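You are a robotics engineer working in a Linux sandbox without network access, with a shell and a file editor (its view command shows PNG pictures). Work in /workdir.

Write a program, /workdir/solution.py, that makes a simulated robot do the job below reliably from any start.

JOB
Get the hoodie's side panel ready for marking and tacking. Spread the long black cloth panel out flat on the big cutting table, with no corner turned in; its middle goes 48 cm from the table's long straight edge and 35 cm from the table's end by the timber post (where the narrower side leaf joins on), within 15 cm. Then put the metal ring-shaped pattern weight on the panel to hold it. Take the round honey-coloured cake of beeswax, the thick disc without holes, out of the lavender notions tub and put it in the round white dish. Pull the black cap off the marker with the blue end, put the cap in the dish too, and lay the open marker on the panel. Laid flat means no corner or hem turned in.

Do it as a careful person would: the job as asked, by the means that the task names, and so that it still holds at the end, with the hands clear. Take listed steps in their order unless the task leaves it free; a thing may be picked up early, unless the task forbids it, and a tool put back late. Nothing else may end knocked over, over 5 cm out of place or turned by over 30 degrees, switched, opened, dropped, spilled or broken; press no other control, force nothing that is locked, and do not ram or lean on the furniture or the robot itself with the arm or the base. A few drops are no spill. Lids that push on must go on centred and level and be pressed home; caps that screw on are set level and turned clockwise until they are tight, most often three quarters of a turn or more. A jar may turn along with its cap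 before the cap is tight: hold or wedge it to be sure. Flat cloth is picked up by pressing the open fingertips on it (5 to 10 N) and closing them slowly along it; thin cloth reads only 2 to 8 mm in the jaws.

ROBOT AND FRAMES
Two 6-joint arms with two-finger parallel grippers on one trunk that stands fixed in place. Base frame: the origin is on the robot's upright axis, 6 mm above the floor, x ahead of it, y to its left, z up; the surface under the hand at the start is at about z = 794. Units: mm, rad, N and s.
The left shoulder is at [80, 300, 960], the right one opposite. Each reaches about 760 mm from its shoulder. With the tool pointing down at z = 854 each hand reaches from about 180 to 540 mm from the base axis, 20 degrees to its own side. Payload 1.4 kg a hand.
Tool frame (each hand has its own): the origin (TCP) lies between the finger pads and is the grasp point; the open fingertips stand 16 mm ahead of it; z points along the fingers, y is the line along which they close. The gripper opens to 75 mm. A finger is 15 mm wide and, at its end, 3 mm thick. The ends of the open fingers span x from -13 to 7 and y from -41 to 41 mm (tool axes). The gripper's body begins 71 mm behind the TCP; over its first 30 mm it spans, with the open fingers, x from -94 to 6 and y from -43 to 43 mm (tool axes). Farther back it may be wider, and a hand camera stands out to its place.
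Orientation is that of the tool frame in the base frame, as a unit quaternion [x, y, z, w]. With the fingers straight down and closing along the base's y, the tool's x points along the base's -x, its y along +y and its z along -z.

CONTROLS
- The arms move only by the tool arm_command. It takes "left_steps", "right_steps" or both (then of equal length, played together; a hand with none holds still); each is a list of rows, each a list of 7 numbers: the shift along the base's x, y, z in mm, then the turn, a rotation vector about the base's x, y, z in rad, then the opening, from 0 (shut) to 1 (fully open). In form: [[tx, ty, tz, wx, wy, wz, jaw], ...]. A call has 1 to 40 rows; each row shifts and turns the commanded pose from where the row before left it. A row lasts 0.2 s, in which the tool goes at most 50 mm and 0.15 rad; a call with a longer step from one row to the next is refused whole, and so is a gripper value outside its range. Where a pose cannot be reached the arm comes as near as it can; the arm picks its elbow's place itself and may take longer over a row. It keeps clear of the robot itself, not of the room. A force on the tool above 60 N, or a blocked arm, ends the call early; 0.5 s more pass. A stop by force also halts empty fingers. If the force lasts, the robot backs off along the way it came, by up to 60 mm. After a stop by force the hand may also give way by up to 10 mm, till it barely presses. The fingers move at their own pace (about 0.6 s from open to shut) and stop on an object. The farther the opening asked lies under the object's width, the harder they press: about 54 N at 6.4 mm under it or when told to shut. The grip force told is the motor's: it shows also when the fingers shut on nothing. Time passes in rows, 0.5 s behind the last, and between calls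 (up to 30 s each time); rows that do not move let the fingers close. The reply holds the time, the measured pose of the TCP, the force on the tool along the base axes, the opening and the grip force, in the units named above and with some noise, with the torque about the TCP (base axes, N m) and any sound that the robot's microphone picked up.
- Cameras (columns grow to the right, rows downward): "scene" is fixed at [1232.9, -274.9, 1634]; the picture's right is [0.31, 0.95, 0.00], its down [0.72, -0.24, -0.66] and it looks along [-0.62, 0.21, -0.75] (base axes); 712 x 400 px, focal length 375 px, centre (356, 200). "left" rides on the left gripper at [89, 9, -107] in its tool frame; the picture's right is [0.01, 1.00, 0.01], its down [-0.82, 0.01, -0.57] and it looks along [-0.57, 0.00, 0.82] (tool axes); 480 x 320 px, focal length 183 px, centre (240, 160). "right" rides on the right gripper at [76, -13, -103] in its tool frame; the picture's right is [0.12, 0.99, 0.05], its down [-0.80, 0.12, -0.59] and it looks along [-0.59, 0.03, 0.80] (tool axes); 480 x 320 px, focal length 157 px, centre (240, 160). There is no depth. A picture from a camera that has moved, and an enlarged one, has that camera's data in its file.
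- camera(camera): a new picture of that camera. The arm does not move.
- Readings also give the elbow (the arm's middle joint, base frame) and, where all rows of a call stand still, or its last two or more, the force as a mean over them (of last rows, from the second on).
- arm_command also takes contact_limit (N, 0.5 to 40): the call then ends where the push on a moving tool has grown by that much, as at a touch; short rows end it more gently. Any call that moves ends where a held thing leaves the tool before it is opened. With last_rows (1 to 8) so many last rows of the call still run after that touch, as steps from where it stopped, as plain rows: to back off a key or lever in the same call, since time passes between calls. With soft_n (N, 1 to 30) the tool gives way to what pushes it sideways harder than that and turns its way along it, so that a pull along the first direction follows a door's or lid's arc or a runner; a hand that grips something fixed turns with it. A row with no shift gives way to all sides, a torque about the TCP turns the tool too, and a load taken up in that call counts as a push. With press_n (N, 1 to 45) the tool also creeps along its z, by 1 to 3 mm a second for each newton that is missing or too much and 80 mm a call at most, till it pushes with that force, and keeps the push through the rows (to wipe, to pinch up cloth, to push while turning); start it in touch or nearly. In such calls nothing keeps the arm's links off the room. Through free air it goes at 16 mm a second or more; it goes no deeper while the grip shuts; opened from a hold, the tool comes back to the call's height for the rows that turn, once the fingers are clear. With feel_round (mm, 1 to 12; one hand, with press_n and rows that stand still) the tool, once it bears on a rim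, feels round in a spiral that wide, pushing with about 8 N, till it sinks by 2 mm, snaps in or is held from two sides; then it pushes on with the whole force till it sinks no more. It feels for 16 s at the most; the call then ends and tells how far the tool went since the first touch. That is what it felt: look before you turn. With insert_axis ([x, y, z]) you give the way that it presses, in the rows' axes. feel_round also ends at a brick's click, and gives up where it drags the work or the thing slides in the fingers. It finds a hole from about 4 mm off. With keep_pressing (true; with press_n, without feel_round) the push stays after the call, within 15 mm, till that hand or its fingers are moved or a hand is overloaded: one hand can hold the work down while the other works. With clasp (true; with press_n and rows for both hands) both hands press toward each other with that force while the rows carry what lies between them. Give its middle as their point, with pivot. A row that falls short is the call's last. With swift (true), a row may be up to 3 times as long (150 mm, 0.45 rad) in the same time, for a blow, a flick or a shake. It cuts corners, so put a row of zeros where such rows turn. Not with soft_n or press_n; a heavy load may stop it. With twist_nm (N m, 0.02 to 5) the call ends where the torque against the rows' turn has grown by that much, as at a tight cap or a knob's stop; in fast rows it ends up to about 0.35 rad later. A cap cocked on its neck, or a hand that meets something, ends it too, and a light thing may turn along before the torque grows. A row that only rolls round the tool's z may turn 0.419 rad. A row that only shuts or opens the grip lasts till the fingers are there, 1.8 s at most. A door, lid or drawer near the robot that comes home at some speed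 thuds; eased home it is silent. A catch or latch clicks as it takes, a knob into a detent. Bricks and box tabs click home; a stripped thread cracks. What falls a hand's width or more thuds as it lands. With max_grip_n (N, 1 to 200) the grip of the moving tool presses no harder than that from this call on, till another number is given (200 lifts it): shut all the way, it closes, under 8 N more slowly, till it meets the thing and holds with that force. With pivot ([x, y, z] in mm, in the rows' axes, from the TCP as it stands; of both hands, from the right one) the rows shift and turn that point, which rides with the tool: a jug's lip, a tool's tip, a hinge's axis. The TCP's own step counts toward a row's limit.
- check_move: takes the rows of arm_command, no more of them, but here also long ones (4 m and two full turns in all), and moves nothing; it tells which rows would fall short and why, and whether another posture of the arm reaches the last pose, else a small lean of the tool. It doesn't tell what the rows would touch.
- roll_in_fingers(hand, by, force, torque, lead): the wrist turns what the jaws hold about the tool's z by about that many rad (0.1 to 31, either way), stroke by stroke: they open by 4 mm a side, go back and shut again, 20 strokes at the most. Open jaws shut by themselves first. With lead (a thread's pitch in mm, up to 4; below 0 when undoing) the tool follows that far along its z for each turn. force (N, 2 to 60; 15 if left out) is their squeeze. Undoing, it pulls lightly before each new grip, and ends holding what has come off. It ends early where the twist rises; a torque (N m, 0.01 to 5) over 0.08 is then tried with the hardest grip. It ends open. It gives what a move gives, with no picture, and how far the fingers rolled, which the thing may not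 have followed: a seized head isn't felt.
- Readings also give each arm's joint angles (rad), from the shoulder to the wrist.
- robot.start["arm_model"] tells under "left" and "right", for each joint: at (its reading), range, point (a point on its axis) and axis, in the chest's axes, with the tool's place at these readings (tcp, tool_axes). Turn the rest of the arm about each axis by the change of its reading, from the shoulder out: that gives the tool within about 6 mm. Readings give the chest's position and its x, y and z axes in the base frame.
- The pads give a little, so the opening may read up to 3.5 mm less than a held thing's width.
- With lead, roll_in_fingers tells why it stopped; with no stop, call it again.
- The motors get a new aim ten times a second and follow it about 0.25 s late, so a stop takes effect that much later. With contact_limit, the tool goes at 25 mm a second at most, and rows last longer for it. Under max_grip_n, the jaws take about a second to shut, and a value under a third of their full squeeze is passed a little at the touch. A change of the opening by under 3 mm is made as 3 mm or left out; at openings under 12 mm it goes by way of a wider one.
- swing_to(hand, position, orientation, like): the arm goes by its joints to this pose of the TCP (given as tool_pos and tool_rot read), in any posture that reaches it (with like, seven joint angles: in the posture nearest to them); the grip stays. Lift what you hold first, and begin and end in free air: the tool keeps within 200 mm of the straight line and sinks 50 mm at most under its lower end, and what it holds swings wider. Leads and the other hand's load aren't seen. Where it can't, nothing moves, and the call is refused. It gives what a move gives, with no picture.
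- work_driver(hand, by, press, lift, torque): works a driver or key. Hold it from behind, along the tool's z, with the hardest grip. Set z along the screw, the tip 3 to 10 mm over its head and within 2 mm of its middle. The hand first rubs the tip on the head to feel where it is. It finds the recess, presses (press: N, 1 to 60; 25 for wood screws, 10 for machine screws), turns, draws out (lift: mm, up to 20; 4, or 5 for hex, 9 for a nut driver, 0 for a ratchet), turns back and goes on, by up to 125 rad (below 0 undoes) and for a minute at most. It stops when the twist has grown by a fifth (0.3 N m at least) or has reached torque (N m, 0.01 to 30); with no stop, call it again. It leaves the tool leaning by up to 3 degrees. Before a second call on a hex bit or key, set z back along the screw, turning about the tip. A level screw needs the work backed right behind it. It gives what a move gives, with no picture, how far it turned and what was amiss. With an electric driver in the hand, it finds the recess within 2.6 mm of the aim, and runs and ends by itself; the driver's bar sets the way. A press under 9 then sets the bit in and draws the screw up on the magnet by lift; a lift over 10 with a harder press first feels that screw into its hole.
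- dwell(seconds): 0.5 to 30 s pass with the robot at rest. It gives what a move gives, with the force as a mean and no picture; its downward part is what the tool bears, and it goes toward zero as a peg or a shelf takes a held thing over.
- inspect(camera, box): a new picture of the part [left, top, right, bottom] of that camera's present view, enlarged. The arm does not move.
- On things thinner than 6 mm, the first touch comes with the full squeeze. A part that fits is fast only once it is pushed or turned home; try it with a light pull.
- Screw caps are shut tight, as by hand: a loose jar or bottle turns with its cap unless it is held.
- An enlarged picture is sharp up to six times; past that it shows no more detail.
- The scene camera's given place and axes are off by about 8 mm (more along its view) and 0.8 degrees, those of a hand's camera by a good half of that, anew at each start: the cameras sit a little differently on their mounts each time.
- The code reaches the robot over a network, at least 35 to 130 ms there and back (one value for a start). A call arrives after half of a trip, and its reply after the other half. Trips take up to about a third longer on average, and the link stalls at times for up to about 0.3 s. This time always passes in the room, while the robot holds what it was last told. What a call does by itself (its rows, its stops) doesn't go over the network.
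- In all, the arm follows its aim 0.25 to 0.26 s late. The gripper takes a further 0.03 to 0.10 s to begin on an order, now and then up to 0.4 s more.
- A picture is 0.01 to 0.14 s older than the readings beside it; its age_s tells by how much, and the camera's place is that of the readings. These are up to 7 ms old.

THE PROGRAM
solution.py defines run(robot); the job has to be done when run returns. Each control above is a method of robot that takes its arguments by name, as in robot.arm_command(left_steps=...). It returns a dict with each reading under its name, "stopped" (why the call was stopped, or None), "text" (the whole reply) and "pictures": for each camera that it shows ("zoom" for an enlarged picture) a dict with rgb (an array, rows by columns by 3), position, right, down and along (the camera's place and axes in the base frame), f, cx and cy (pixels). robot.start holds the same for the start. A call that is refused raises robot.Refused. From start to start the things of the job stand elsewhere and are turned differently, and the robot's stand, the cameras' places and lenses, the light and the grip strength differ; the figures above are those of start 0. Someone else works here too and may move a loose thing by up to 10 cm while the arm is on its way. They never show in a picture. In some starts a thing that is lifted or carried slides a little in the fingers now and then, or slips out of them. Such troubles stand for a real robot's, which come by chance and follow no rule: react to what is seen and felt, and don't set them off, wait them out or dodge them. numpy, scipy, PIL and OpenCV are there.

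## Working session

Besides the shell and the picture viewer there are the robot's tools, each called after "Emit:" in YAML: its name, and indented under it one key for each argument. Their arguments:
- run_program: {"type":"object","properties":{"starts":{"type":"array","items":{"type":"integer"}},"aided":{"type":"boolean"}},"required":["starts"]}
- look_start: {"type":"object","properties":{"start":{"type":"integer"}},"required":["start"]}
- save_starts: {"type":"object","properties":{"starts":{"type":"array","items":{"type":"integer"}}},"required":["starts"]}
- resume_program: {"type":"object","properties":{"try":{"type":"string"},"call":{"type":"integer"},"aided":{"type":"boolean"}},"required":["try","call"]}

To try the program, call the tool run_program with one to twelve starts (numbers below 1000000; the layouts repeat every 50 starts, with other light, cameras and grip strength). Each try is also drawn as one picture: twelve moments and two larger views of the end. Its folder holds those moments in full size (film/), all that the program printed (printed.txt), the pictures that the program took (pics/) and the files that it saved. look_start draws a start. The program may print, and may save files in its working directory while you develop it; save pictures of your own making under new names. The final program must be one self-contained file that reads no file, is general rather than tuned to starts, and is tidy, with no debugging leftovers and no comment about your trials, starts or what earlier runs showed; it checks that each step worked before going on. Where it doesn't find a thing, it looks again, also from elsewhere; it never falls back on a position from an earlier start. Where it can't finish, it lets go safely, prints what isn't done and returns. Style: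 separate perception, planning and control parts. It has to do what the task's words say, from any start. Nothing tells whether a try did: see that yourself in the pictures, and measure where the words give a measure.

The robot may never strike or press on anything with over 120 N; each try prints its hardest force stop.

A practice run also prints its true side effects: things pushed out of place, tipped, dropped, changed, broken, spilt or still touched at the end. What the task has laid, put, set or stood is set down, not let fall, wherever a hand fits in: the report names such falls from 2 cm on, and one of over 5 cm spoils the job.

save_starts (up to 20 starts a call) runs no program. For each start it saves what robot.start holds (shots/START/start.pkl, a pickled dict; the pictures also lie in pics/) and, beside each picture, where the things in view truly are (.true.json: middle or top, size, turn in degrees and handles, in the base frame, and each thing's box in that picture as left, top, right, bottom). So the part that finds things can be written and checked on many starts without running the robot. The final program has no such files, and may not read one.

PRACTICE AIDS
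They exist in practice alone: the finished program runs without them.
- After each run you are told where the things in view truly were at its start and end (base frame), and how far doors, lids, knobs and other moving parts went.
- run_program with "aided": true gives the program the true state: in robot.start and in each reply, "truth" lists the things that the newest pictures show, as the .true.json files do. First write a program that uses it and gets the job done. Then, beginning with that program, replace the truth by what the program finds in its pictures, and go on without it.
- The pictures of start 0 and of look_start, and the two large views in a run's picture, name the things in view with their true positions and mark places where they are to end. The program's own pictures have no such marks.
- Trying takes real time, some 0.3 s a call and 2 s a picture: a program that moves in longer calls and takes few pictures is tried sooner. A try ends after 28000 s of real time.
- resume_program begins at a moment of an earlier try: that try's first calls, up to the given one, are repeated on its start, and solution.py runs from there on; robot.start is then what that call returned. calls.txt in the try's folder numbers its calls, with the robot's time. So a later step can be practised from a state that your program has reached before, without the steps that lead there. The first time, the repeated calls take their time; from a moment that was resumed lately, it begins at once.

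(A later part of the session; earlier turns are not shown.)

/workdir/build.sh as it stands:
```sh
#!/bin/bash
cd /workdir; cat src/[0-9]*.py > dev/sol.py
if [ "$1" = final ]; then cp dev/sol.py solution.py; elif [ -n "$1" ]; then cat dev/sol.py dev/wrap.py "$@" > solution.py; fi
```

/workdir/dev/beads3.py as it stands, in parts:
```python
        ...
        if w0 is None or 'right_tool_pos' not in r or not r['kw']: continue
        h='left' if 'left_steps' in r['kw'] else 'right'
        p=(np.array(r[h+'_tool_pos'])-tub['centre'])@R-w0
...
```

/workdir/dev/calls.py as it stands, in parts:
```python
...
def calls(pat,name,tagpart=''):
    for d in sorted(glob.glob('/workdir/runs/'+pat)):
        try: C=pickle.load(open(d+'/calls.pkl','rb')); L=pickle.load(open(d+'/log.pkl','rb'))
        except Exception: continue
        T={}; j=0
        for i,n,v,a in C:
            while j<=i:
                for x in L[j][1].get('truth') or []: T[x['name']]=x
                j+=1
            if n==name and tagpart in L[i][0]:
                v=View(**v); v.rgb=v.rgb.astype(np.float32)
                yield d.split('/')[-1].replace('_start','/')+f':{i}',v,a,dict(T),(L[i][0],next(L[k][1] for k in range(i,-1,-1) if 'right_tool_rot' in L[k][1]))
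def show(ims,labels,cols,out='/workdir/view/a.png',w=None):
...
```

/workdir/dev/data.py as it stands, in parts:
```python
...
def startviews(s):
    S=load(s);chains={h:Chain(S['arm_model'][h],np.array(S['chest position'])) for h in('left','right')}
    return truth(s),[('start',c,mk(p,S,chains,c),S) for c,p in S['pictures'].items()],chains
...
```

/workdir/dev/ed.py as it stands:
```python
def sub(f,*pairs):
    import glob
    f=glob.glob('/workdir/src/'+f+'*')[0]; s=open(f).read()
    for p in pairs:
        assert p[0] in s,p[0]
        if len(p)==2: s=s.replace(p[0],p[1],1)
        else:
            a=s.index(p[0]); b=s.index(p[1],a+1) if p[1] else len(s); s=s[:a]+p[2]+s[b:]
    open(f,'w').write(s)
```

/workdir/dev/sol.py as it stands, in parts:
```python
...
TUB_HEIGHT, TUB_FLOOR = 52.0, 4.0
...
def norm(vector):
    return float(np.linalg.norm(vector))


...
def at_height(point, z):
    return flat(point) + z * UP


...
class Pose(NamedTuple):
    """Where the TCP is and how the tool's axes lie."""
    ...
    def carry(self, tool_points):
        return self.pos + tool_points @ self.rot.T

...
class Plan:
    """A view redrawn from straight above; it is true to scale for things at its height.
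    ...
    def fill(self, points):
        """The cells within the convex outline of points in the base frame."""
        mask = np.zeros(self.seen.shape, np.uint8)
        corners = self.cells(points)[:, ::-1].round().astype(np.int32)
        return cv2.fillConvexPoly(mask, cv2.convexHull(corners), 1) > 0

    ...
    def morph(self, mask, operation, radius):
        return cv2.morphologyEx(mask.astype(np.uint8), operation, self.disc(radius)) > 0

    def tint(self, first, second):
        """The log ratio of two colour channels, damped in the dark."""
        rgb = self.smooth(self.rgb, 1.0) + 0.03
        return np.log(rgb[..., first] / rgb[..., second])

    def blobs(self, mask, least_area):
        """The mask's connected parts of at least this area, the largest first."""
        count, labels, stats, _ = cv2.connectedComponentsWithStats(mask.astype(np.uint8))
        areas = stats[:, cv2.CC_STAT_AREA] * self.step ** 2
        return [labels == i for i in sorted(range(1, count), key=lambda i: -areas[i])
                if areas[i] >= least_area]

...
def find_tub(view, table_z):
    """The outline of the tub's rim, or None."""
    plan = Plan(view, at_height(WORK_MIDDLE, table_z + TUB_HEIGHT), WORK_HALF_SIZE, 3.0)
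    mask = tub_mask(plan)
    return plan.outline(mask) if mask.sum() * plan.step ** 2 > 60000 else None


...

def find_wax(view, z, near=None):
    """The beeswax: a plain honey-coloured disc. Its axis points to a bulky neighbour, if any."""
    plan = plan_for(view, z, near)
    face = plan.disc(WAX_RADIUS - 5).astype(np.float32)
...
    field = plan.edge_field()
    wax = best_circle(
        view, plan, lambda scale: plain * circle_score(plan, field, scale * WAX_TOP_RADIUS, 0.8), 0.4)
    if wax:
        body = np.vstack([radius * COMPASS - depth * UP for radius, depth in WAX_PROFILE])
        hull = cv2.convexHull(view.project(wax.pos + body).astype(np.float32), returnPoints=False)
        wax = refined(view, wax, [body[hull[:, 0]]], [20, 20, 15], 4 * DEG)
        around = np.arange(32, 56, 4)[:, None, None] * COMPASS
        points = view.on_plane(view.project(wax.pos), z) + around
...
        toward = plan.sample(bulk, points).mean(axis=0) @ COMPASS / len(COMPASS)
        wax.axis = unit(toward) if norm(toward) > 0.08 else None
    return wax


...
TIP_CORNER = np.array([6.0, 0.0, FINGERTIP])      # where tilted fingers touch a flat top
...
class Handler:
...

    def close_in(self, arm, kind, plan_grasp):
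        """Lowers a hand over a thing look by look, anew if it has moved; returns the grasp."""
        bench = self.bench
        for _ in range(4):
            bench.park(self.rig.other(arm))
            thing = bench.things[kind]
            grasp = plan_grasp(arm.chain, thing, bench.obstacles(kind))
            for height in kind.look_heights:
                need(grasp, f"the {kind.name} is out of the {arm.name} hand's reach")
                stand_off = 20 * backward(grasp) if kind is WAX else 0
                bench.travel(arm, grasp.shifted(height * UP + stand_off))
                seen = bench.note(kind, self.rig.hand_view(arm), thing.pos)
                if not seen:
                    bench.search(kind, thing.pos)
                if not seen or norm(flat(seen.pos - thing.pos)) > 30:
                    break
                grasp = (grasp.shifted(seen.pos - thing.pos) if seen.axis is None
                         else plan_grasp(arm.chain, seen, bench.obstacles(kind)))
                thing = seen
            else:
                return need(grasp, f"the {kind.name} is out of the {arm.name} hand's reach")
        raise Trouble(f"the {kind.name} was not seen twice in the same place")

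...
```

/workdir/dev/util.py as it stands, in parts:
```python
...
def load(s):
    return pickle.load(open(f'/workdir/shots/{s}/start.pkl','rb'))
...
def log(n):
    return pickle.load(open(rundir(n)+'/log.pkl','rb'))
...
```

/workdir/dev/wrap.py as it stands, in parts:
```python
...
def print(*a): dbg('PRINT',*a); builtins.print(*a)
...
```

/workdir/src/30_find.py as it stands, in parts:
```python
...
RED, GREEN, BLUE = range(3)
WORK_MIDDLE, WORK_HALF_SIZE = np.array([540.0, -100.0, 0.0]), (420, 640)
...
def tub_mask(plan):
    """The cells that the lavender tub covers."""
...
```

View /workdir/view/a.png

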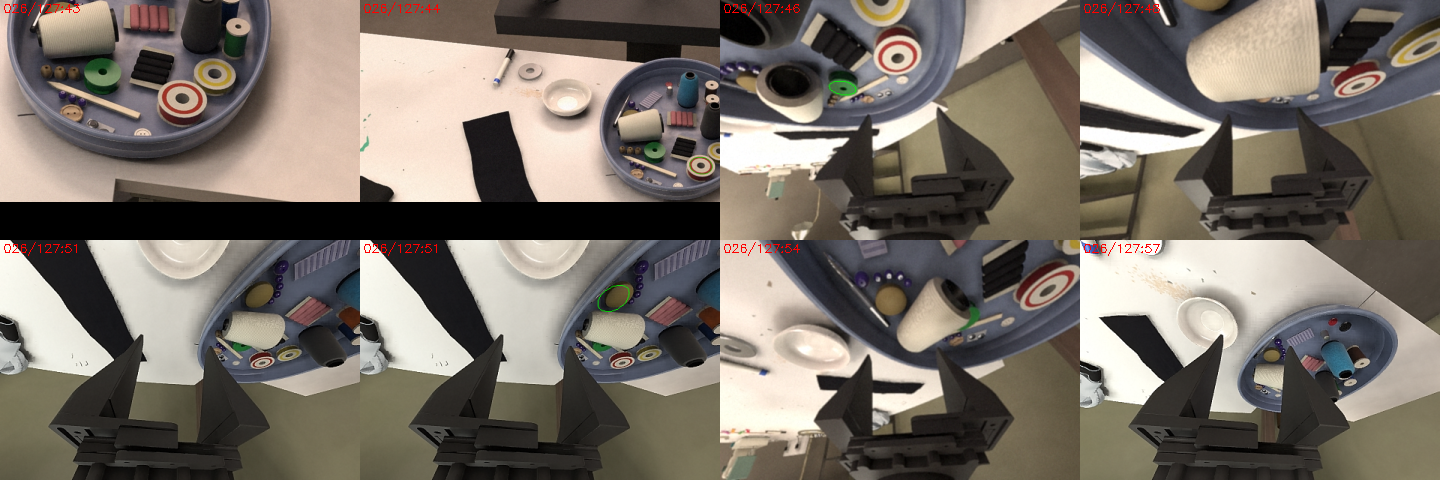

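```bash
cd /workdir/dev && cat data.py | head -40; ls ../shots | tr '\n' ' '; python3 - <<'E'
from calls import *
ims=[];ls=[]
for pat in ('026_start127','026_start136','026_start128'):
  for lab,v,a,T,(tag,r) in list(calls(pat,'find_tub'))[:1]:
    plan = Plan(v, at_height(WORK_MIDDLE, a[0] + TUB_HEIGHT), WORK_HALF_SIZE, 3.0)
    g=lambda x:np.dstack([x]*3)[::1,::1]
    ims+=[plan.rgb*220+60*g(tub_mask(plan)),g(plan.tint(BLUE,RED)*400),g(plan.tint(BLUE,GREEN)*600)]; ls+=[lab]*3
show(ims,ls,3)
E
```

```text
from util import *
import sol
from sol import *
def robot_parts(r,chains,own):
    parts=[]
    for h in ('left','right'):
        R=Rot.from_quat(r[h+'_tool_rot']).as_matrix();p=np.array(r[h+'_tool_pos'])
        ps=[x@R.T+p for x in hand_parts(r[h+'_opening'])+(CAMERA_PARTS if h!=own else [])]
        P=chains[h].links(np.array(r[h+'_joint angles'])[chains[h].used])[0]
        cube=box(*[(-35,35)]*3)
        if h!=own: ps+=[np.vstack([a+cube,b+cube]) for a,b in zip(P[:4],P[1:5])]
        parts.append((ps,5 if h==own else 25))
    return parts
def mk(p,r,chains,own):
    v=View.of(p)
    for ps,m in robot_parts(r,chains,own): v.hide(ps,m)
    return v
def runviews(d):
    L=pickle.load(open(d+'/log.pkl','rb'));S=L[0][1];last=S
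    chains={h:Chain(S['arm_model'][h],np.array(S['chest position'])) for h in('left','right')}
    T={x['name']:x for x in S['truth']};out=[];cam='scene'
    for t,r in L[1:]:
        if 't' in r:
            last=r
            if 'out of reach' in r['text'] or r['stopped'] or min(r['left_tool_pos'][2],r['right_tool_pos'][2])<850: break
        for c,p in r['pictures'].items():
            if c!='zoom': cam=c
            out.append((t,cam,mk(p,last,chains,cam),last))
    return T,out,chains
def startviews(s):
    S=load(s);chains={h:Chain(S['arm_model'][h],np.array(S['chest position'])) for h in('left','right')}
    return truth(s),[('start',c,mk(p,S,chains,c),S) for c,p in S['pictures'].items()],chains
def places(T):
    z=T['left end of the cutting table']['top'][2];D=T['sorting dish'];M=T['fabric marker'];u=heading((M['yaw']+90)*DEG)
    return z,dict(ring=at_height(T['pattern weight']['centre'],z+8),dish=at_height(D.get('top',D.get('centre')),z+36),wax=at_height(T['cake of beeswax']['centre'],z+20),
        marker=np.array(M['centre'])+54.5*u,panel=np.array(T['black side panel']['centre']),goal=np.array(T['left end of the cutting table']['top']))
def visible(v,X,r):
    P=X+r*np.array([heading(a) for a in np.arange(8)*np.pi/4]+[[0,0,0]]);uv=v.project(P).astype(int)
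    H,W=v.hidden.shape
    if (uv<0).any() or (uv[:,0]>=W).any() or (uv[:,1]>=H).any(): return False
0 1 10 11 12 13 14 15 16 17 18 19 2 20 21 22 23 24 25 26 27 28 29 3 30 31 32 33 34 35 36 37 38 39 4 5 6 7 8 9 
```

View /workdir/view/a.png

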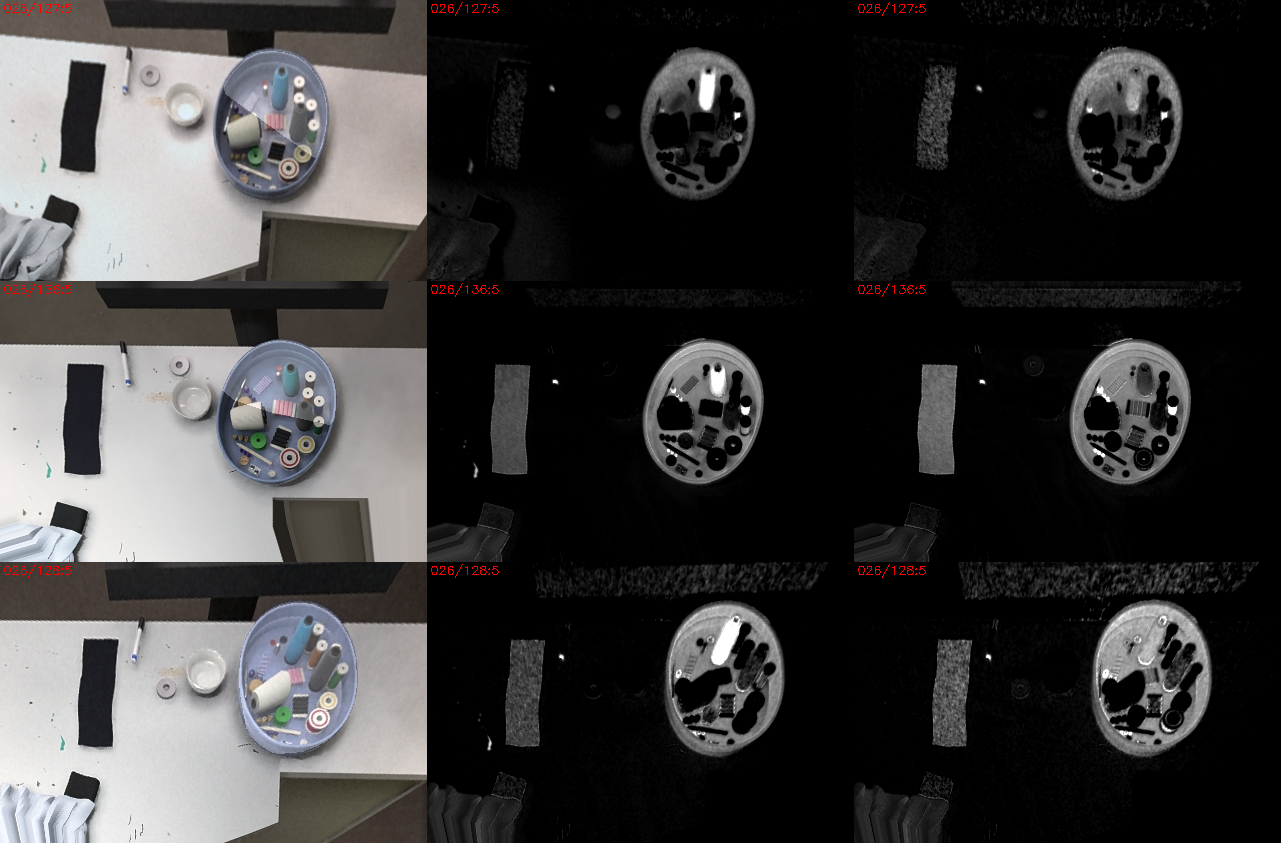

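```bash
cd /workdir && python3 - <<'E'
import sys; sys.path.insert(0,'dev')
from ed import sub
sub('30',('''    """The cells that the lavender tub covers."""''','''def find_tub(''','''    """The cells that the lavender tub covers. Black cloth is bluish too, but dark all over."""
    dark = plan.rgb[..., BLUE] < 0.27
    cloth = plan.morph(plan.morph(dark, cv2.MORPH_ERODE, 18), cv2.MORPH_DILATE, 24)
    lavender = plan.seen & (plan.tint(BLUE, RED) > 0.2) & (plan.tint(BLUE, GREEN) > 0.14)
    lavender &= (plan.grey < 0.85) & ~(cloth & dark)
    lavender = plan.morph(plan.morph(lavender, cv2.MORPH_OPEN, 3), cv2.MORPH_CLOSE, 8)
    for blob in plan.blobs(lavender, 1500):
        if (blob & ~dark).sum() * plan.step ** 2 > 1500:
            return plan.fill(plan.points[blob])
    return np.zeros_like(dark)


'''),("> 60000 else None","> 90000 else None"))
sub('50',("for most in (norm(shift), 12, 8, 6, 4, 3):","for most in (norm(shift), *[12] * 7):"))
E
./build.sh; cd dev; cat > t_tub.py <<'E'
from calls import *
import data
o=[]
for s in range(40):
    T,V,_=data.startviews(s); v=next(x[2] for x in V if x[1]=='scene'); t=find_tub(v,800); o.append((0 if t is None else round(cv2.contourArea(t[:,:2].astype(np.float32))/1000),s))
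for pat in sys.argv[1:]:
  for lab,v,a,T,(tag,r) in itertools.chain(calls(pat,'find_tub'),calls(pat,'find_panel','is_on_panel')):
    if v.origin[2]>1400: t=find_tub(v,*a); o.append((0 if t is None else round(cv2.contourArea(t[:,:2].astype(np.float32))/1000),lab))
o.sort(key=lambda x:x[0]); print(len(o),o[:8],o[-8:])
E
python3 t_tub.py '02[2-6]*' & cat > t_wz.py <<'E'
from calls import *
import sol
ref=sol.refined; D={}
for lab,v,a,T,(tag,r) in calls(sys.argv[1],'find_wax','close_in'):
    run,i=lab.split(':'); D.setdefault(run,[]).append((int(i),v,a))
for run,vs in D.items():
    L=pickle.load(open('/workdir/runs/'+run.replace('/','_start')+'/log.pkl','rb')); k=next((i for i,(t,r) in enumerate(L) if t.startswith('push<make_room')),None)
    if k is None: continue
    r=L[k][1]; h='left' if 'left_steps' in r['kw'] else 'right'; z=Pose(np.array(r[h+'_tool_pos']),Rotation.from_quat(r[h+'_tool_rot']).as_matrix()).carry(TIP_CORNER)[2]
    use=[x for x in vs if x[0]<k][-2:]+[x for x in vs if x[0]>k][:2]; e=[]
    for f in (lambda v,t,*a:t,ref):
        sol.refined=f; e.append([round(s.pos[2]-z) if s else None for s in (find_wax(v,*a) for i,v,a in use)])
    print(run,h[0],'plane',round(use[0][2][0]-z),'circle',e[0],'refined',e[1])
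E
python3 t_wz.py '02[3-6]*'; wait
```

```text
249 [(0, 21), (0, 25), (0, 31), (0, 32), (0, '026/127:5'), (0, '026/127:18'), (0, '022/102:186'), (0, '022/102:189')] [(129, '025/123:18'), (129, '025/123:77'), (129, '025/123:203'), (129, '025/123:206'), (129, '025/123:212'), (132, 4), (134, 11), (138, 17)]
023/100 r plane -1 circle [1, -1, 1, 0] refined [0, -2, -1, -1]
023/104 r plane -1 circle [-4, -4, -3, -3] refined [-1, -3, -3, -4]
023/107 r plane -4 circle [0, 0, 0, -1] refined [0, -2, -2, -3]
023/109 r plane -14 circle [3, 5, 5, 3] refined [-2, 1, -9, -9]
023/111 r plane -7 circle [-3, -2, -2, -3] refined [-1, -3, -1, -5]
023/25 r plane -7 circle [-2, -1, -1, -1] refined [-2, -4, -16, -4]
024/103 r plane -9 circle [3, 3, 3, 2] refined [1, 1, 0, -1]
024/104 r plane -1 circle [-3, -4, -4, -4] refined [0, -2, -2, -3]
024/107 r plane -4 circle [0, -1, 0, -1] refined [1, -2, 0, -1]
024/109 r plane -14 circle [4, 4, 5, 5] refined [-1, 0, 1, 0]
024/114 r plane -4 circle [-3, -2, -2, -3] refined [-1, -2, -2, -3]
024/115 r plane -14 circle [7, 5, 7, 6] refined [2, 2, -4, 1]
025/102 r plane -3 circle [-3, -2, -2, -3] refined [-1, -2, -1, -2]
025/103 r plane -3 circle [2, 1, 2, 2] refined [0, -2, -1, -1]
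025/114 r plane -2 circle [-2, -2, -1, -2] refined [0, -3, -1, -1]
025/115 r plane -4 circle [10, 5, 8, 6] refined [-5, 0, -4, 0]
025/116 r plane 2 circle [3, 2, 3, 4] refined [-9, -1, -10, 0]
025/118 r plane -1 circle [1, 0, 1, -2] refined [1, -1, -1, -3]
025/120 r plane -4 circle [8, 3, 4, 4] refined [2, -1, 0, 1]
025/121 r plane -2 circle [2, 1, 2, -1] refined [0, -2, 0, -3]
025/122 r plane -6 circle [4, 2, 4, 3] refined [0, -2, 1, -1]
025/123 r plane -2 circle [4, 1, 3, 2] refined [1, -1, -12, -1]
026/126 r plane -7 circle [4, 5, 8, 3] refined [-9, 1, -4, -9]
026/127 r plane 4 circle [3, 2, 5, 3] refined [0, -1, 1, 0]
026/128 r plane 1 circle [1, 0, 1, 0] refined [-13, -2, 0, -2]
026/130 r plane -2 circle [4, 3, 4, 3] refined [-1, 0, 2, -1]
026/132 r plane -2 circle [2, 1, 2, 1] refined [1, 0, 1, -1]
026/133 r plane -2 circle [-2, -3, 0, -2] refined [-2, -2, 0, -1]
026/134 r plane -1 circle [5, 4, 5, 3] refined [1, 1, -9, -1]
026/136 r plane -2 circle [2, 1, 2, 1] refined [0, -1, 0, -1]
```

```bash
cd /workdir; ls; wc -l src/*.py; cat build.sh; cat dev/ed.py
```

```text
build.sh
dev
pics
runs
shots
solution.py
src
src_v1
src_v2
start0
view
  285 src/10_base.py
  133 src/20_view.py
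  429 src/30_find.py
  308 src/40_plan.py
  244 src/50_control.py
  613 src/60_job.py
 2012 total
#!/bin/bash
cd /workdir; cat src/[0-9]*.py > dev/sol.py
if [ "$1" = final ]; then cp dev/sol.py solution.py; elif [ -n "$1" ]; then cat dev/sol.py dev/wrap.py "$@" > solution.py; fi
def sub(f,*pairs):
    import glob
    f=glob.glob('/workdir/src/'+f+'*')[0]; s=open(f).read()
    for p in pairs:
        assert p[0] in s,p[0]
        if len(p)==2: s=s.replace(p[0],p[1],1)
        else:
            a=s.index(p[0]); b=s.index(p[1],a+1) if p[1] else len(s); s=s[:a]+p[2]+s[b:]
    open(f,'w').write(s)
```

```bash
cd /workdir; cat src/30_find.py
```

```text
# ======================================================================================
# Perception: finding the things
# ======================================================================================

RED, GREEN, BLUE = range(3)
WORK_MIDDLE, WORK_HALF_SIZE = np.array([540.0, -100.0, 0.0]), (420, 640)
HEIGHT_DOUBT = 25.0                       # how far a thing may lie off its expected height


@dataclass
class Edge:
    """The table's long straight edge: a point on it and the way into the table."""
    point: np.ndarray
    inward: np.ndarray

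    def goal(self, end):
        """Where the panel's middle belongs, given a point on the table's end."""
        along = np.cross(UP, self.inward)
        return (self.point + GOAL_FROM_EDGE * self.inward
                + ((end - self.point) @ along - GOAL_FROM_END) * along)


@dataclass
class Panel:
    middle: np.ndarray
    yaw: float                            # of the long side, pointing away from the robot
    length: float
    area: float
    outline: np.ndarray

    def moved(self, middle, yaw):
        outline = middle + (self.outline - self.middle) @ turn((yaw - self.yaw) * UP).T
        return replace(self, middle=middle, yaw=yaw, outline=outline)

    def shortfall(self, spread):
        """For each way of the compass, how far its hem falls short of the spread panel's."""
        spread = spread.moved(self.middle, self.yaw)
        return (spread.outline @ COMPASS.T).max(axis=0) - (self.outline @ COMPASS.T).max(axis=0)


@dataclass
class Sighting:
    """Where a thing was seen: the middle of its top, or of the marker's blue band."""
    pos: np.ndarray
    axis: np.ndarray = None               # of a long thing; on the marker, toward its tip
    up: np.ndarray = None                 # the true vertical, as a close view shows it


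def plan_for(view, z, near=None, reach=140.0):
    """A plan at height z: of the whole work area, or a finer one around a place."""
    if near is None:
        return Plan(view, at_height(WORK_MIDDLE, z), WORK_HALF_SIZE, 2.0)
    return Plan(view, at_height(near, z), reach, 1.0)


def black_mask(plan):
    return plan.seen & (plan.smooth(plan.grey, plan.step / 2) < 0.42)


def honey_mask(plan):
    warm, yellow = plan.tint(RED, GREEN), plan.tint(GREEN, BLUE)
    return plan.seen & (warm + yellow > 0.2) & (yellow > 0.09) & (warm > 0) & (warm < 0.4)


def cap_mask(plan):
    """Deep black cells, unlike a shadow or the dark side of the beeswax."""
    deep = plan.seen & (plan.grey < 0.33) & ~plan.morph(honey_mask(plan), cv2.MORPH_OPEN, 4)
    return plan.morph(deep, cv2.MORPH_CLOSE, 3)


def tub_mask(plan):
    """The cells that the lavender tub covers. Black cloth is bluish too, but dark all over."""
    dark = plan.rgb[..., BLUE] < 0.27
    cloth = plan.morph(plan.morph(dark, cv2.MORPH_ERODE, 18), cv2.MORPH_DILATE, 24)
    lavender = plan.seen & (plan.tint(BLUE, RED) > 0.2) & (plan.tint(BLUE, GREEN) > 0.14)
    lavender &= (plan.grey < 0.85) & ~(cloth & dark)
    lavender = plan.morph(plan.morph(lavender, cv2.MORPH_OPEN, 3), cv2.MORPH_CLOSE, 8)
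    for blob in plan.blobs(lavender, 1500):
        if (blob & ~dark).sum() * plan.step ** 2 > 1500:
            return plan.fill(plan.points[blob])
    return np.zeros_like(dark)


def find_tub(view, table_z):
    """The outline of the tub's rim, or None."""
    plan = Plan(view, at_height(WORK_MIDDLE, table_z + TUB_HEIGHT), WORK_HALF_SIZE, 3.0)
    mask = tub_mask(plan)
    return plan.outline(mask) if mask.sum() * plan.step ** 2 > 90000 else None


def find_long_edge(view, table_z):
    """The table's long straight edge, which faces the robot, or None."""
    plan = Plan(view, np.array([260, -100, table_z]), (220, 600), 2.0)
    grey = plan.smooth(plan.rgb.min(axis=2), 2.0)
    usable = plan.morph(plan.seen & ~tub_mask(plan), cv2.MORPH_ERODE, 8)
    rise = np.gradient(grey, axis=0) * usable * (np.roll(grey, -4, axis=0) > 0.5)
    crest = (rise > 0.04) & (rise == ndimage.maximum_filter1d(rise, 9, axis=0))
    crest[[0, -1]] = False
    rows, columns = np.nonzero(crest)
    if len(rows) < 100:
        return None
    before, top, after = (rise[rows + k, columns] for k in (-1, 0, 1))
    rows = rows + 0.5 * (before - after) / (before - 2 * top + after - 1e-9)
    points = plan.world(np.column_stack([rows, columns]))
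    best = np.zeros(len(points), bool)
    for yaw in np.arange(-20, 20, 0.4) * DEG:
        offsets = points @ heading(yaw)
        counts = np.bincount(((offsets - offsets.min()) / 3).astype(int))
        close = abs(offsets - offsets.min() - 3 * counts.argmax() - 1.5) < 3
        best = max(best, close, key=np.sum)
    if best.sum() < 100:
        return None
    inward = line_normal(points[best])
    return Edge(at_height(inward * (points[best].mean(axis=0) @ inward), table_z), inward)


def line_normal(points):
    """The horizontal normal, pointing away from the robot, of the line through the points."""
    normal = np.linalg.svd((points - points.mean(axis=0))[:, :2], full_matrices=False)[2][1]
    return np.append(normal * np.sign(normal[0]), 0.0)


def find_table_end(view, edge):
    """A point on the piece of the table's end that stands out beyond the side leaf, or None."""
    plan = Plan(view, edge.point + (LEAF_WIDTH + 100) * edge.inward, (100, 600), 2.0,
                yaw_of(edge.inward))
    pale = plan.seen & (plan.smooth(plan.rgb.min(axis=2), 2.0) > 0.58)
    pale = plan.morph(pale & (plan.tint(BLUE, RED) < 0.15), cv2.MORPH_OPEN, 10)
    gap = plan.seen & ~pale & (plan.tint(BLUE, RED) < 0.15)
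    ends = []
    for row in np.flatnonzero(pale.any(axis=1)):
        last = np.flatnonzero(pale[row])[-1]
        if gap[row, last + 2:last + 12].sum() == 10 and pale[row, last - 20:last].sum() == 20:
            ends.append((row, last + 0.5))
    ends = np.reshape(ends, (-1, 2))
    straight = max((ends[abs(ends[:, 1] - column) <= 2] for column in ends[:, 1]), key=len,
                   default=ends)
    return plan.world(straight.mean(axis=0)) if len(straight) * plan.step >= 36 else None


def find_panel(view, table_z):
    """The black panel with what lies on it, if the view shows all of it on the white table."""
    plan = plan_for(view, table_z + 1)
    black = plan.morph(black_mask(plan) & ~tub_mask(plan), cv2.MORPH_OPEN, 4)
    nominal, inside = PANEL_LENGTH * PANEL_WIDTH, ndimage.binary_erosion(plan.seen, iterations=2)
    for closing in (13, 0):               # over a thing that lies across it, or apart from others
        for blob in plan.blobs(plan.morph(black, cv2.MORPH_CLOSE, closing), 0.55 * nominal):
            blob = plan.morph(ndimage.binary_fill_holes(blob), cv2.MORPH_OPEN, 10)
            if not 0.55 < blob.sum() * plan.step ** 2 / nominal < 1.3:
                continue
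            points, around = plan.points[blob], plan.morph(blob, cv2.MORPH_DILATE, 14) & ~blob
            yaw = wrap(yaw_of(line_normal(points)) + 70 * DEG, np.pi) + 20 * DEG
            length, width = np.sqrt(12) * np.std(points @ turn(yaw * UP)[:, :2], axis=0)
            whole = np.mean(inside[plan.morph(blob, cv2.MORPH_GRADIENT, 2)]) > 0.98
            if (whole and np.mean(plan.grey[around] > 0.45) > 0.6 and np.median(plan.grey[blob]) < 0.3
                    and width < 1.5 * PANEL_WIDTH and length < 1.3 * PANEL_LENGTH):
                return Panel(points.mean(axis=0), yaw, length, len(points) * plan.step ** 2,
                             plan.outline(blob))
    return None


def match_panel(view, panel):
    """A known panel, moved to fit the part of it that a close view shows; or None."""
    best_score, best = 0.0, None
    for yaw in panel.yaw + np.arange(-12, 13, 2) * DEG:
        plan = Plan(view, panel.middle, (300, 200), 2.0, yaw)
        shape = np.zeros(plan.seen.shape, np.uint8)
        outline = plan.cells(panel.moved(panel.middle, yaw).outline)
        cv2.fillPoly(shape, [outline[:, ::-1].round().astype(np.int32)], 1)
        hem = plan.morph(shape, cv2.MORPH_GRADIENT, 24) * (2.0 * shape - 1)
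        hem = hem[50:-50, 50:-50].astype(np.float32)
        rays = view.origin - plan.points
        steepness = rays[..., 2] / np.linalg.norm(rays, axis=2)
        signed = plan.seen * (2.0 * black_mask(plan) - 1) * steepness ** 2
        scores = cv2.matchTemplate(signed.astype(np.float32), hem, cv2.TM_CCORR) / abs(hem).sum()
        scores = plan.smooth(scores, 5)
        if scores.max() > best_score:
            shift = np.array(np.unravel_index(scores.argmax(), scores.shape)) - 50
            best_score = scores.max()
            best = panel.moved(panel.middle + plan.step * shift @ plan.axes, yaw)
    return best if best_score > 0.08 else None


def find_other_cloth(view, panel):
    """Outlines of the other black pieces on the table."""
    plan = plan_for(view, panel.middle[2])
    black = plan.morph(black_mask(plan) & ~tub_mask(plan), cv2.MORPH_OPEN, 12)
    return [plan.outline(blob) for blob in plan.blobs(black, 1200)
            if blob.sum() * plan.step ** 2 < 0.4 * panel.area]


def circle_score(plan, field, radius, slack):
    """For each cell, how fully a circle of this radius around it is drawn by edges (0 to 1)."""
    half = int((radius + 3 * slack) / plan.step) + 1
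    rows, columns = np.mgrid[-half:half + 1, -half:half + 1] * plan.step
    weight = np.exp(-0.5 * ((np.hypot(rows, columns) - radius) / slack) ** 2)
    kernel = weight / weight.sum() * np.exp(2j * np.arctan2(columns, rows))
    return sum(cv2.filter2D(part(field).astype(np.float32), -1, part(kernel).astype(np.float32),
                            borderType=cv2.BORDER_CONSTANT) for part in (np.real, np.imag))


def best_circle(view, plan, score_at, least):
    """The best round thing in a plan, or None if its score is under `least`.

    A thing that looks too large is nearer than the plan's height, so a close view also tells
    how high it lies. `score_at` gives the scores of all cells for an apparent scale.
    """
    steps = int(np.clip(HEIGHT_DOUBT / (view.origin[2] - plan.corner[2]), 0, 0.25) / 0.02) + 1
    scales = np.exp(0.02 * np.arange(-steps, steps + 1))
    scores = np.array([score_at(scale) for scale in scales])
    if scores.max() < least:
        return None
    cell = np.unravel_index(scores.argmax(), scores.shape)[1:]
    close = np.linalg.norm(plan.points - plan.points[cell], axis=2) < 5
    weights = np.maximum(scores[:, close] - 0.8 * scores.max(), 0) ** 2
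    place = np.average(plan.points[close], axis=0, weights=weights.sum(axis=0))
    scale = np.average(scales, weights=weights.sum(axis=1)) if steps > 6 else 1.0
    return Sighting(view.origin + (place - view.origin) / scale)


def fit_outlines(view, guess, outlines, doubt, lean):
    """Sights a thing near a guess in a close view, by its outlines about that point; or None.

    The hand is some degrees off its readings, so the thing may seem to lean. Many places and
    leans are tried, ever closer to those that put the outlines on sharp edges.
    """
    right, down = np.gradient(cv2.GaussianBlur(np.log(view.rgb + 25), (0, 0), 1), axis=(1, 0))
    field = ((right + 1j * down) ** 2).mean(axis=2)
    field /= abs(field) + ndimage.gaussian_filter(abs(field), 3) + 0.008 ** 2
    field = (field - 0.6 * ndimage.gaussian_filter(field, 6)) * (view.hidden == 0)
    random, best = np.random.default_rng(0), np.zeros((1, 5))
    for spread in (1, 0.2, 0.15, 0.1, 0.05):
        tries = random.choice(best, 20000)
        tries = np.clip(tries + random.uniform(-spread, spread, tries.shape), -1, 1)
        places, slopes = guess + doubt * tries[:, :3], lean * tries[:, 3:]
        blurred, hits = ndimage.gaussian_filter(field, 0.7 + 2 * spread), []
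        for outline in outlines:
            rise = slopes @ outline[:, :2].T
            pixels = view.project(places[:, None] + outline + rise[..., None] * UP)
            along = (np.roll(pixels, 1, axis=1) - np.roll(pixels, -1, axis=1)) @ [1, 1j]
            edges = ndimage.map_coordinates(blurred, [pixels[..., 1], pixels[..., 0]], order=1)
            hits.append(-np.real(edges * np.exp(-2j * np.angle(along))))
        scores = np.hstack(hits).mean(axis=1)
        best = tries[np.argsort(-scores)[:200]]
    winner = scores.argmax()
    dbg('rim', scores.max(), places[winner] - guess, slopes[winner] / DEG)
    if scores[winner] < 0.24:
        return None
    return Sighting(places[winner], up=unit(np.append(-slopes[winner], 1)))


def refined(view, thing, outlines, doubt, lean):
    """A sighting, made more exact by the thing's outlines if the view is a close one."""
    if norm(view.origin - thing.pos) > 300:
        return thing
    return fit_outlines(view, thing.pos, outlines, doubt, lean) or thing


def find_ring(view, z, near=None):
    """The ring weight. It mirrors the room, so only its shape is used."""
    plan = plan_for(view, z, near)
    field = plan.edge_field() * ~tub_mask(plan)

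    def score_at(scale):
        rim = np.maximum(circle_score(plan, field, scale * (RING_RADIUS - 0.3), 1.0), 0)
        hole = np.maximum(circle_score(plan, field, scale * RING_HOLE, 0.8), 0)
        return np.cbrt(rim * rim * hole)

    ring = best_circle(view, plan, score_at, 0.4)
    outlines = [(RING_RADIUS - 0.3) * COMPASS, RING_HOLE * COMPASS[::3]]
    return ring and refined(view, ring, outlines, 10, 9 * DEG)


def find_dish(view, z, near=None):
    """The white dish, by its rim."""
    plan = plan_for(view, z, near, 180.0)
    field = plan.edge_field()
    white = (plan.smooth((plan.rgb.min(axis=2) > 0.4) | ~plan.seen, 30) > 0.6) & ~tub_mask(plan)
    return best_circle(
        view, plan, lambda scale: white * circle_score(plan, field, scale * DISH_RADIUS, 1.3), 0.33)


def fit_dish(view, guess):
    return fit_outlines(view, guess, [DISH_RADIUS * COMPASS], [40, 40, HEIGHT_DOUBT], 7 * DEG)


def find_in_dish(view, dish, mask_of):
    """What lies in the dish, by its colour alone: it may lean on the wall or be partly hidden."""
    plan = Plan(view, dish - DISH_HEIGHT / 2 * UP, 1.5 * DISH_RADIUS, 1.0)
    rim = view.on_plane(view.project(dish + (DISH_RADIUS - 3) * COMPASS), plan.corner[2])
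    for blob in plan.blobs(plan.morph(mask_of(plan) & plan.fill(rim), cv2.MORPH_OPEN, 3), 130):
        return Sighting(plan.points[blob].mean(axis=0), np.cross(UP, line_normal(plan.points[blob])))
    return None


def find_wax(view, z, near=None):
    """The beeswax: a plain honey-coloured disc. Its axis points to a bulky neighbour, if any."""
    plan = plan_for(view, z, near)
    face = plan.disc(WAX_RADIUS - 5).astype(np.float32)
    plain = cv2.filter2D(honey_mask(plan).astype(np.float32), -1, face / face.sum()) > 0.8
    field = plan.edge_field()
    wax = best_circle(
        view, plan, lambda scale: plain * circle_score(plan, field, scale * WAX_TOP_RADIUS, 0.8), 0.4)
    if wax:
        body = np.vstack([radius * COMPASS - depth * UP for radius, depth in WAX_PROFILE])
        hull = cv2.convexHull(view.project(wax.pos + body).astype(np.float32), returnPoints=False)
        wax = refined(view, wax, [body[hull[:, 0]]], [20, 20, 15], 4 * DEG)
        around = np.arange(32, 56, 4)[:, None, None] * COMPASS
        points = view.on_plane(view.project(wax.pos), z) + around
        bulk = plan.morph(plan.seen & (plan.tint(RED, BLUE) > -0.12), cv2.MORPH_OPEN, 10)
        toward = plan.sample(bulk, points).mean(axis=0) @ COMPASS / len(COMPASS)
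        wax.axis = unit(toward) if norm(toward) > 0.08 else None
    return wax


def find_marker(view, z, near=None):
    """The lying marker with the blue end: a blue band with a white barrel running from it."""
    plan = plan_for(view, z, near, 200.0)
    blue = plan.seen & (plan.tint(BLUE, RED) > 0.3) & (plan.tint(BLUE, GREEN) > 0.17)
    blue &= (plan.rgb[..., BLUE] > 0.3) & ~plan.morph(tub_mask(plan), cv2.MORPH_DILATE, 8)
    field, blueness = plan.edge_field(), plan.tint(BLUE, RED) - 0.25
    yaws = np.arange(0, 360, 1.0) * DEG
    axes = np.array([heading(yaw) for yaw in yaws])

    def strip(layer, band, start, end, aside=0.0):
        """The layer's mean along a stretch of the marker, for each way that it might point."""
        points = band + np.linspace(start, end, 16)[:, None, None] * axes
        return plan.sample(layer, points + aside * np.cross(UP, axes)).mean(axis=0)

    best_score, best = 0.4, None
    for blob in plan.blobs(blue, 40)[:12]:
        if blob.sum() * plan.step ** 2 > 700:
            continue
        band = np.average(plan.points[blob], axis=0, weights=blueness[blob])
        sides = np.mean([np.max([-strip(field.real, band, 12, 80, side * aside) * np.cos(2 * yaws)
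                                 - strip(field.imag, band, 12, 80, side * aside) * np.sin(2 * yaws)
                                 for aside in (7, 8.5, 10)], axis=0) for side in (-1, 1)], axis=0)
        white = strip((plan.grey > 0.35) | ~plan.seen, band, 15, 78)
        cap = np.mean([strip(black_mask(plan), band, BAND_TO_CAP + 6, BAND_TO_CAP + 28, aside)
                       for aside in (-7, -4, 0, 4, 7)], axis=0)
        beside = np.mean([strip(black_mask(plan), band, BAND_TO_CAP, BAND_TO_CAP + 20, aside)
                          for aside in (-16, -13, 13, 16)], axis=0)
        score = (sides + np.maximum(cap - beside, 0)) * (white > 0.85)
        score = ndimage.gaussian_filter1d(score, 1.0, mode="wrap")
        way = score.argmax()
        if score[way] > best_score:
            best_score = score[way]
            best = Sighting(band, axes[way])
    return best


def find_cap(view, z, near=None):
    """The marker's cap: a black stub that stands out from pale surroundings."""
    plan = plan_for(view, z, near)
    stubs = []
    for blob in plan.blobs(plan.morph(cap_mask(plan), cv2.MORPH_OPEN, 4), 230):
        around = plan.morph(blob, cv2.MORPH_DILATE, 8) & ~plan.morph(blob, cv2.MORPH_DILATE, 4)
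        if blob.sum() * plan.step ** 2 < 1700 and np.mean(plan.grey[around] > 0.42) > 0.75:
            points = plan.points[blob]
            stubs.append(Sighting(points.mean(axis=0), np.cross(UP, line_normal(points))))
    expected = WORK_MIDDLE if near is None else near
    return min(stubs, key=lambda stub: norm(flat(stub.pos - expected)), default=None)


def cap_scores(view, expected, axis, places):
    """For places near an expected one, how well a view shows a black cap on a white barrel there.

    One or the other of the two stands out from whatever lies behind.
    """
    across, way = unit(np.cross(axis, UP)), unit(view.origin - expected)
    rim = expected + CAP_RADIUS * COMPASS[:, :2] @ [across, np.cross(axis, across)]
    facing = view.moved(expected, turn(np.arccos(way[2]) * unit(np.cross(way, UP))), 0)
    plan = Plan(facing, expected, 110, 1.0)
    cap, barrel = (plan.fill(facing.on_plane(view.project(np.vstack(
        [rim + end * CAP_LENGTH * axis for end in ends])), expected[2]))
        for ends in ((0.5, -0.5), (-0.5, -1.8)))
    marker = cap | barrel
    around_cap, around_barrel = (plan.morph(part, cv2.MORPH_DILATE, 6) & ~marker
                                 for part in (cap, barrel))
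    pattern = sum(weight * part / max(part.sum(), 1) for weight, part in (
        (1, cap), (-0.7, around_cap), (-1, marker & ~cap), (0.7, around_barrel)))
    fit = cv2.filter2D(black_mask(plan).astype(np.float32), -1, pattern)
    fit = plan.smooth(cv2.dilate(fit, plan.disc(2)), 1.5)
    return plan.sample(fit, facing.on_plane(view.project(places), expected[2]))


def find_held_cap(views, grip, axes):
    """The cap of a marker that is gripped near a point and lies along one of these axes."""
    offsets = box(*[np.arange(-39, 40, 1.5)] * 3)
    best_score, best = 0.55, None
    for axis in axes:
        expected = grip + GRIP_TO_CAP * axis
        scores = np.mean([cap_scores(view, expected, axis, expected + offsets) for view in views],
                         axis=0) - (offsets ** 2).sum(axis=1) / 120 ** 2
        if scores.max() > best_score:
            best_score, best = scores.max(), Sighting(expected + offsets[scores.argmax()], axis)
    dbg('held cap', round(best_score, 2), best)
    return best


def find_fingertip(view, tip, root):
    """The pixel of a dark fingertip against a pale background, near where it should be."""
    guess, per_mm = view.project(tip), view.focal / view.depth(tip)
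    pixels = np.stack(np.indices(view.hidden.shape)[::-1], -1)
    window = np.linalg.norm(pixels - guess, axis=2) < 17 * per_mm
    grey = cv2.GaussianBlur(view.rgb.mean(axis=2), (0, 0), 0.2 * per_mm)
    dark, pale = np.percentile(grey[window], [1, 60])
    labels, count = ndimage.label(window & (grey < 0.6 * dark + 0.4 * pale))
    if pale < 1.6 * dark or count == 0:
        return None
    ahead = (pixels - guess) @ unit(guess - view.project(root)) / per_mm
    finger = labels == 1 + np.bincount(labels[ahead < 0], minlength=2)[1:].argmax()
    wedge, point = (finger & (ahead > ahead[finger].max() - length) for length in (6, 1))
    return pixels[point].mean(axis=0) if 15 < wedge.sum() / per_mm ** 2 < 45 else None


def find_camera_shift(views, opening):
    """How far a hand's camera sits from its given place; the views are in the tool frame."""
    tips = np.array([[6.0, side * (opening / 2 + 1.2), FINGERTIP] for side in (-1, 1)])
    sightings = [[find_fingertip(view, tip, tip * [0, 1.1, -0.7]) for view in views] for tip in tips]
    camera = views[0]
    for pixels in itertools.product(*sightings):
        if all(pixel is not None for pixel in pixels):
            fit = least_squares(lambda shift: (camera.project(tips - shift) - pixels).ravel(),
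                                np.zeros(3))
            if norm(fit.fun) * camera.depth(tips[0]) / camera.focal < 1.5 and norm(fit.x) < 20:
                return fit.x
    return None
```

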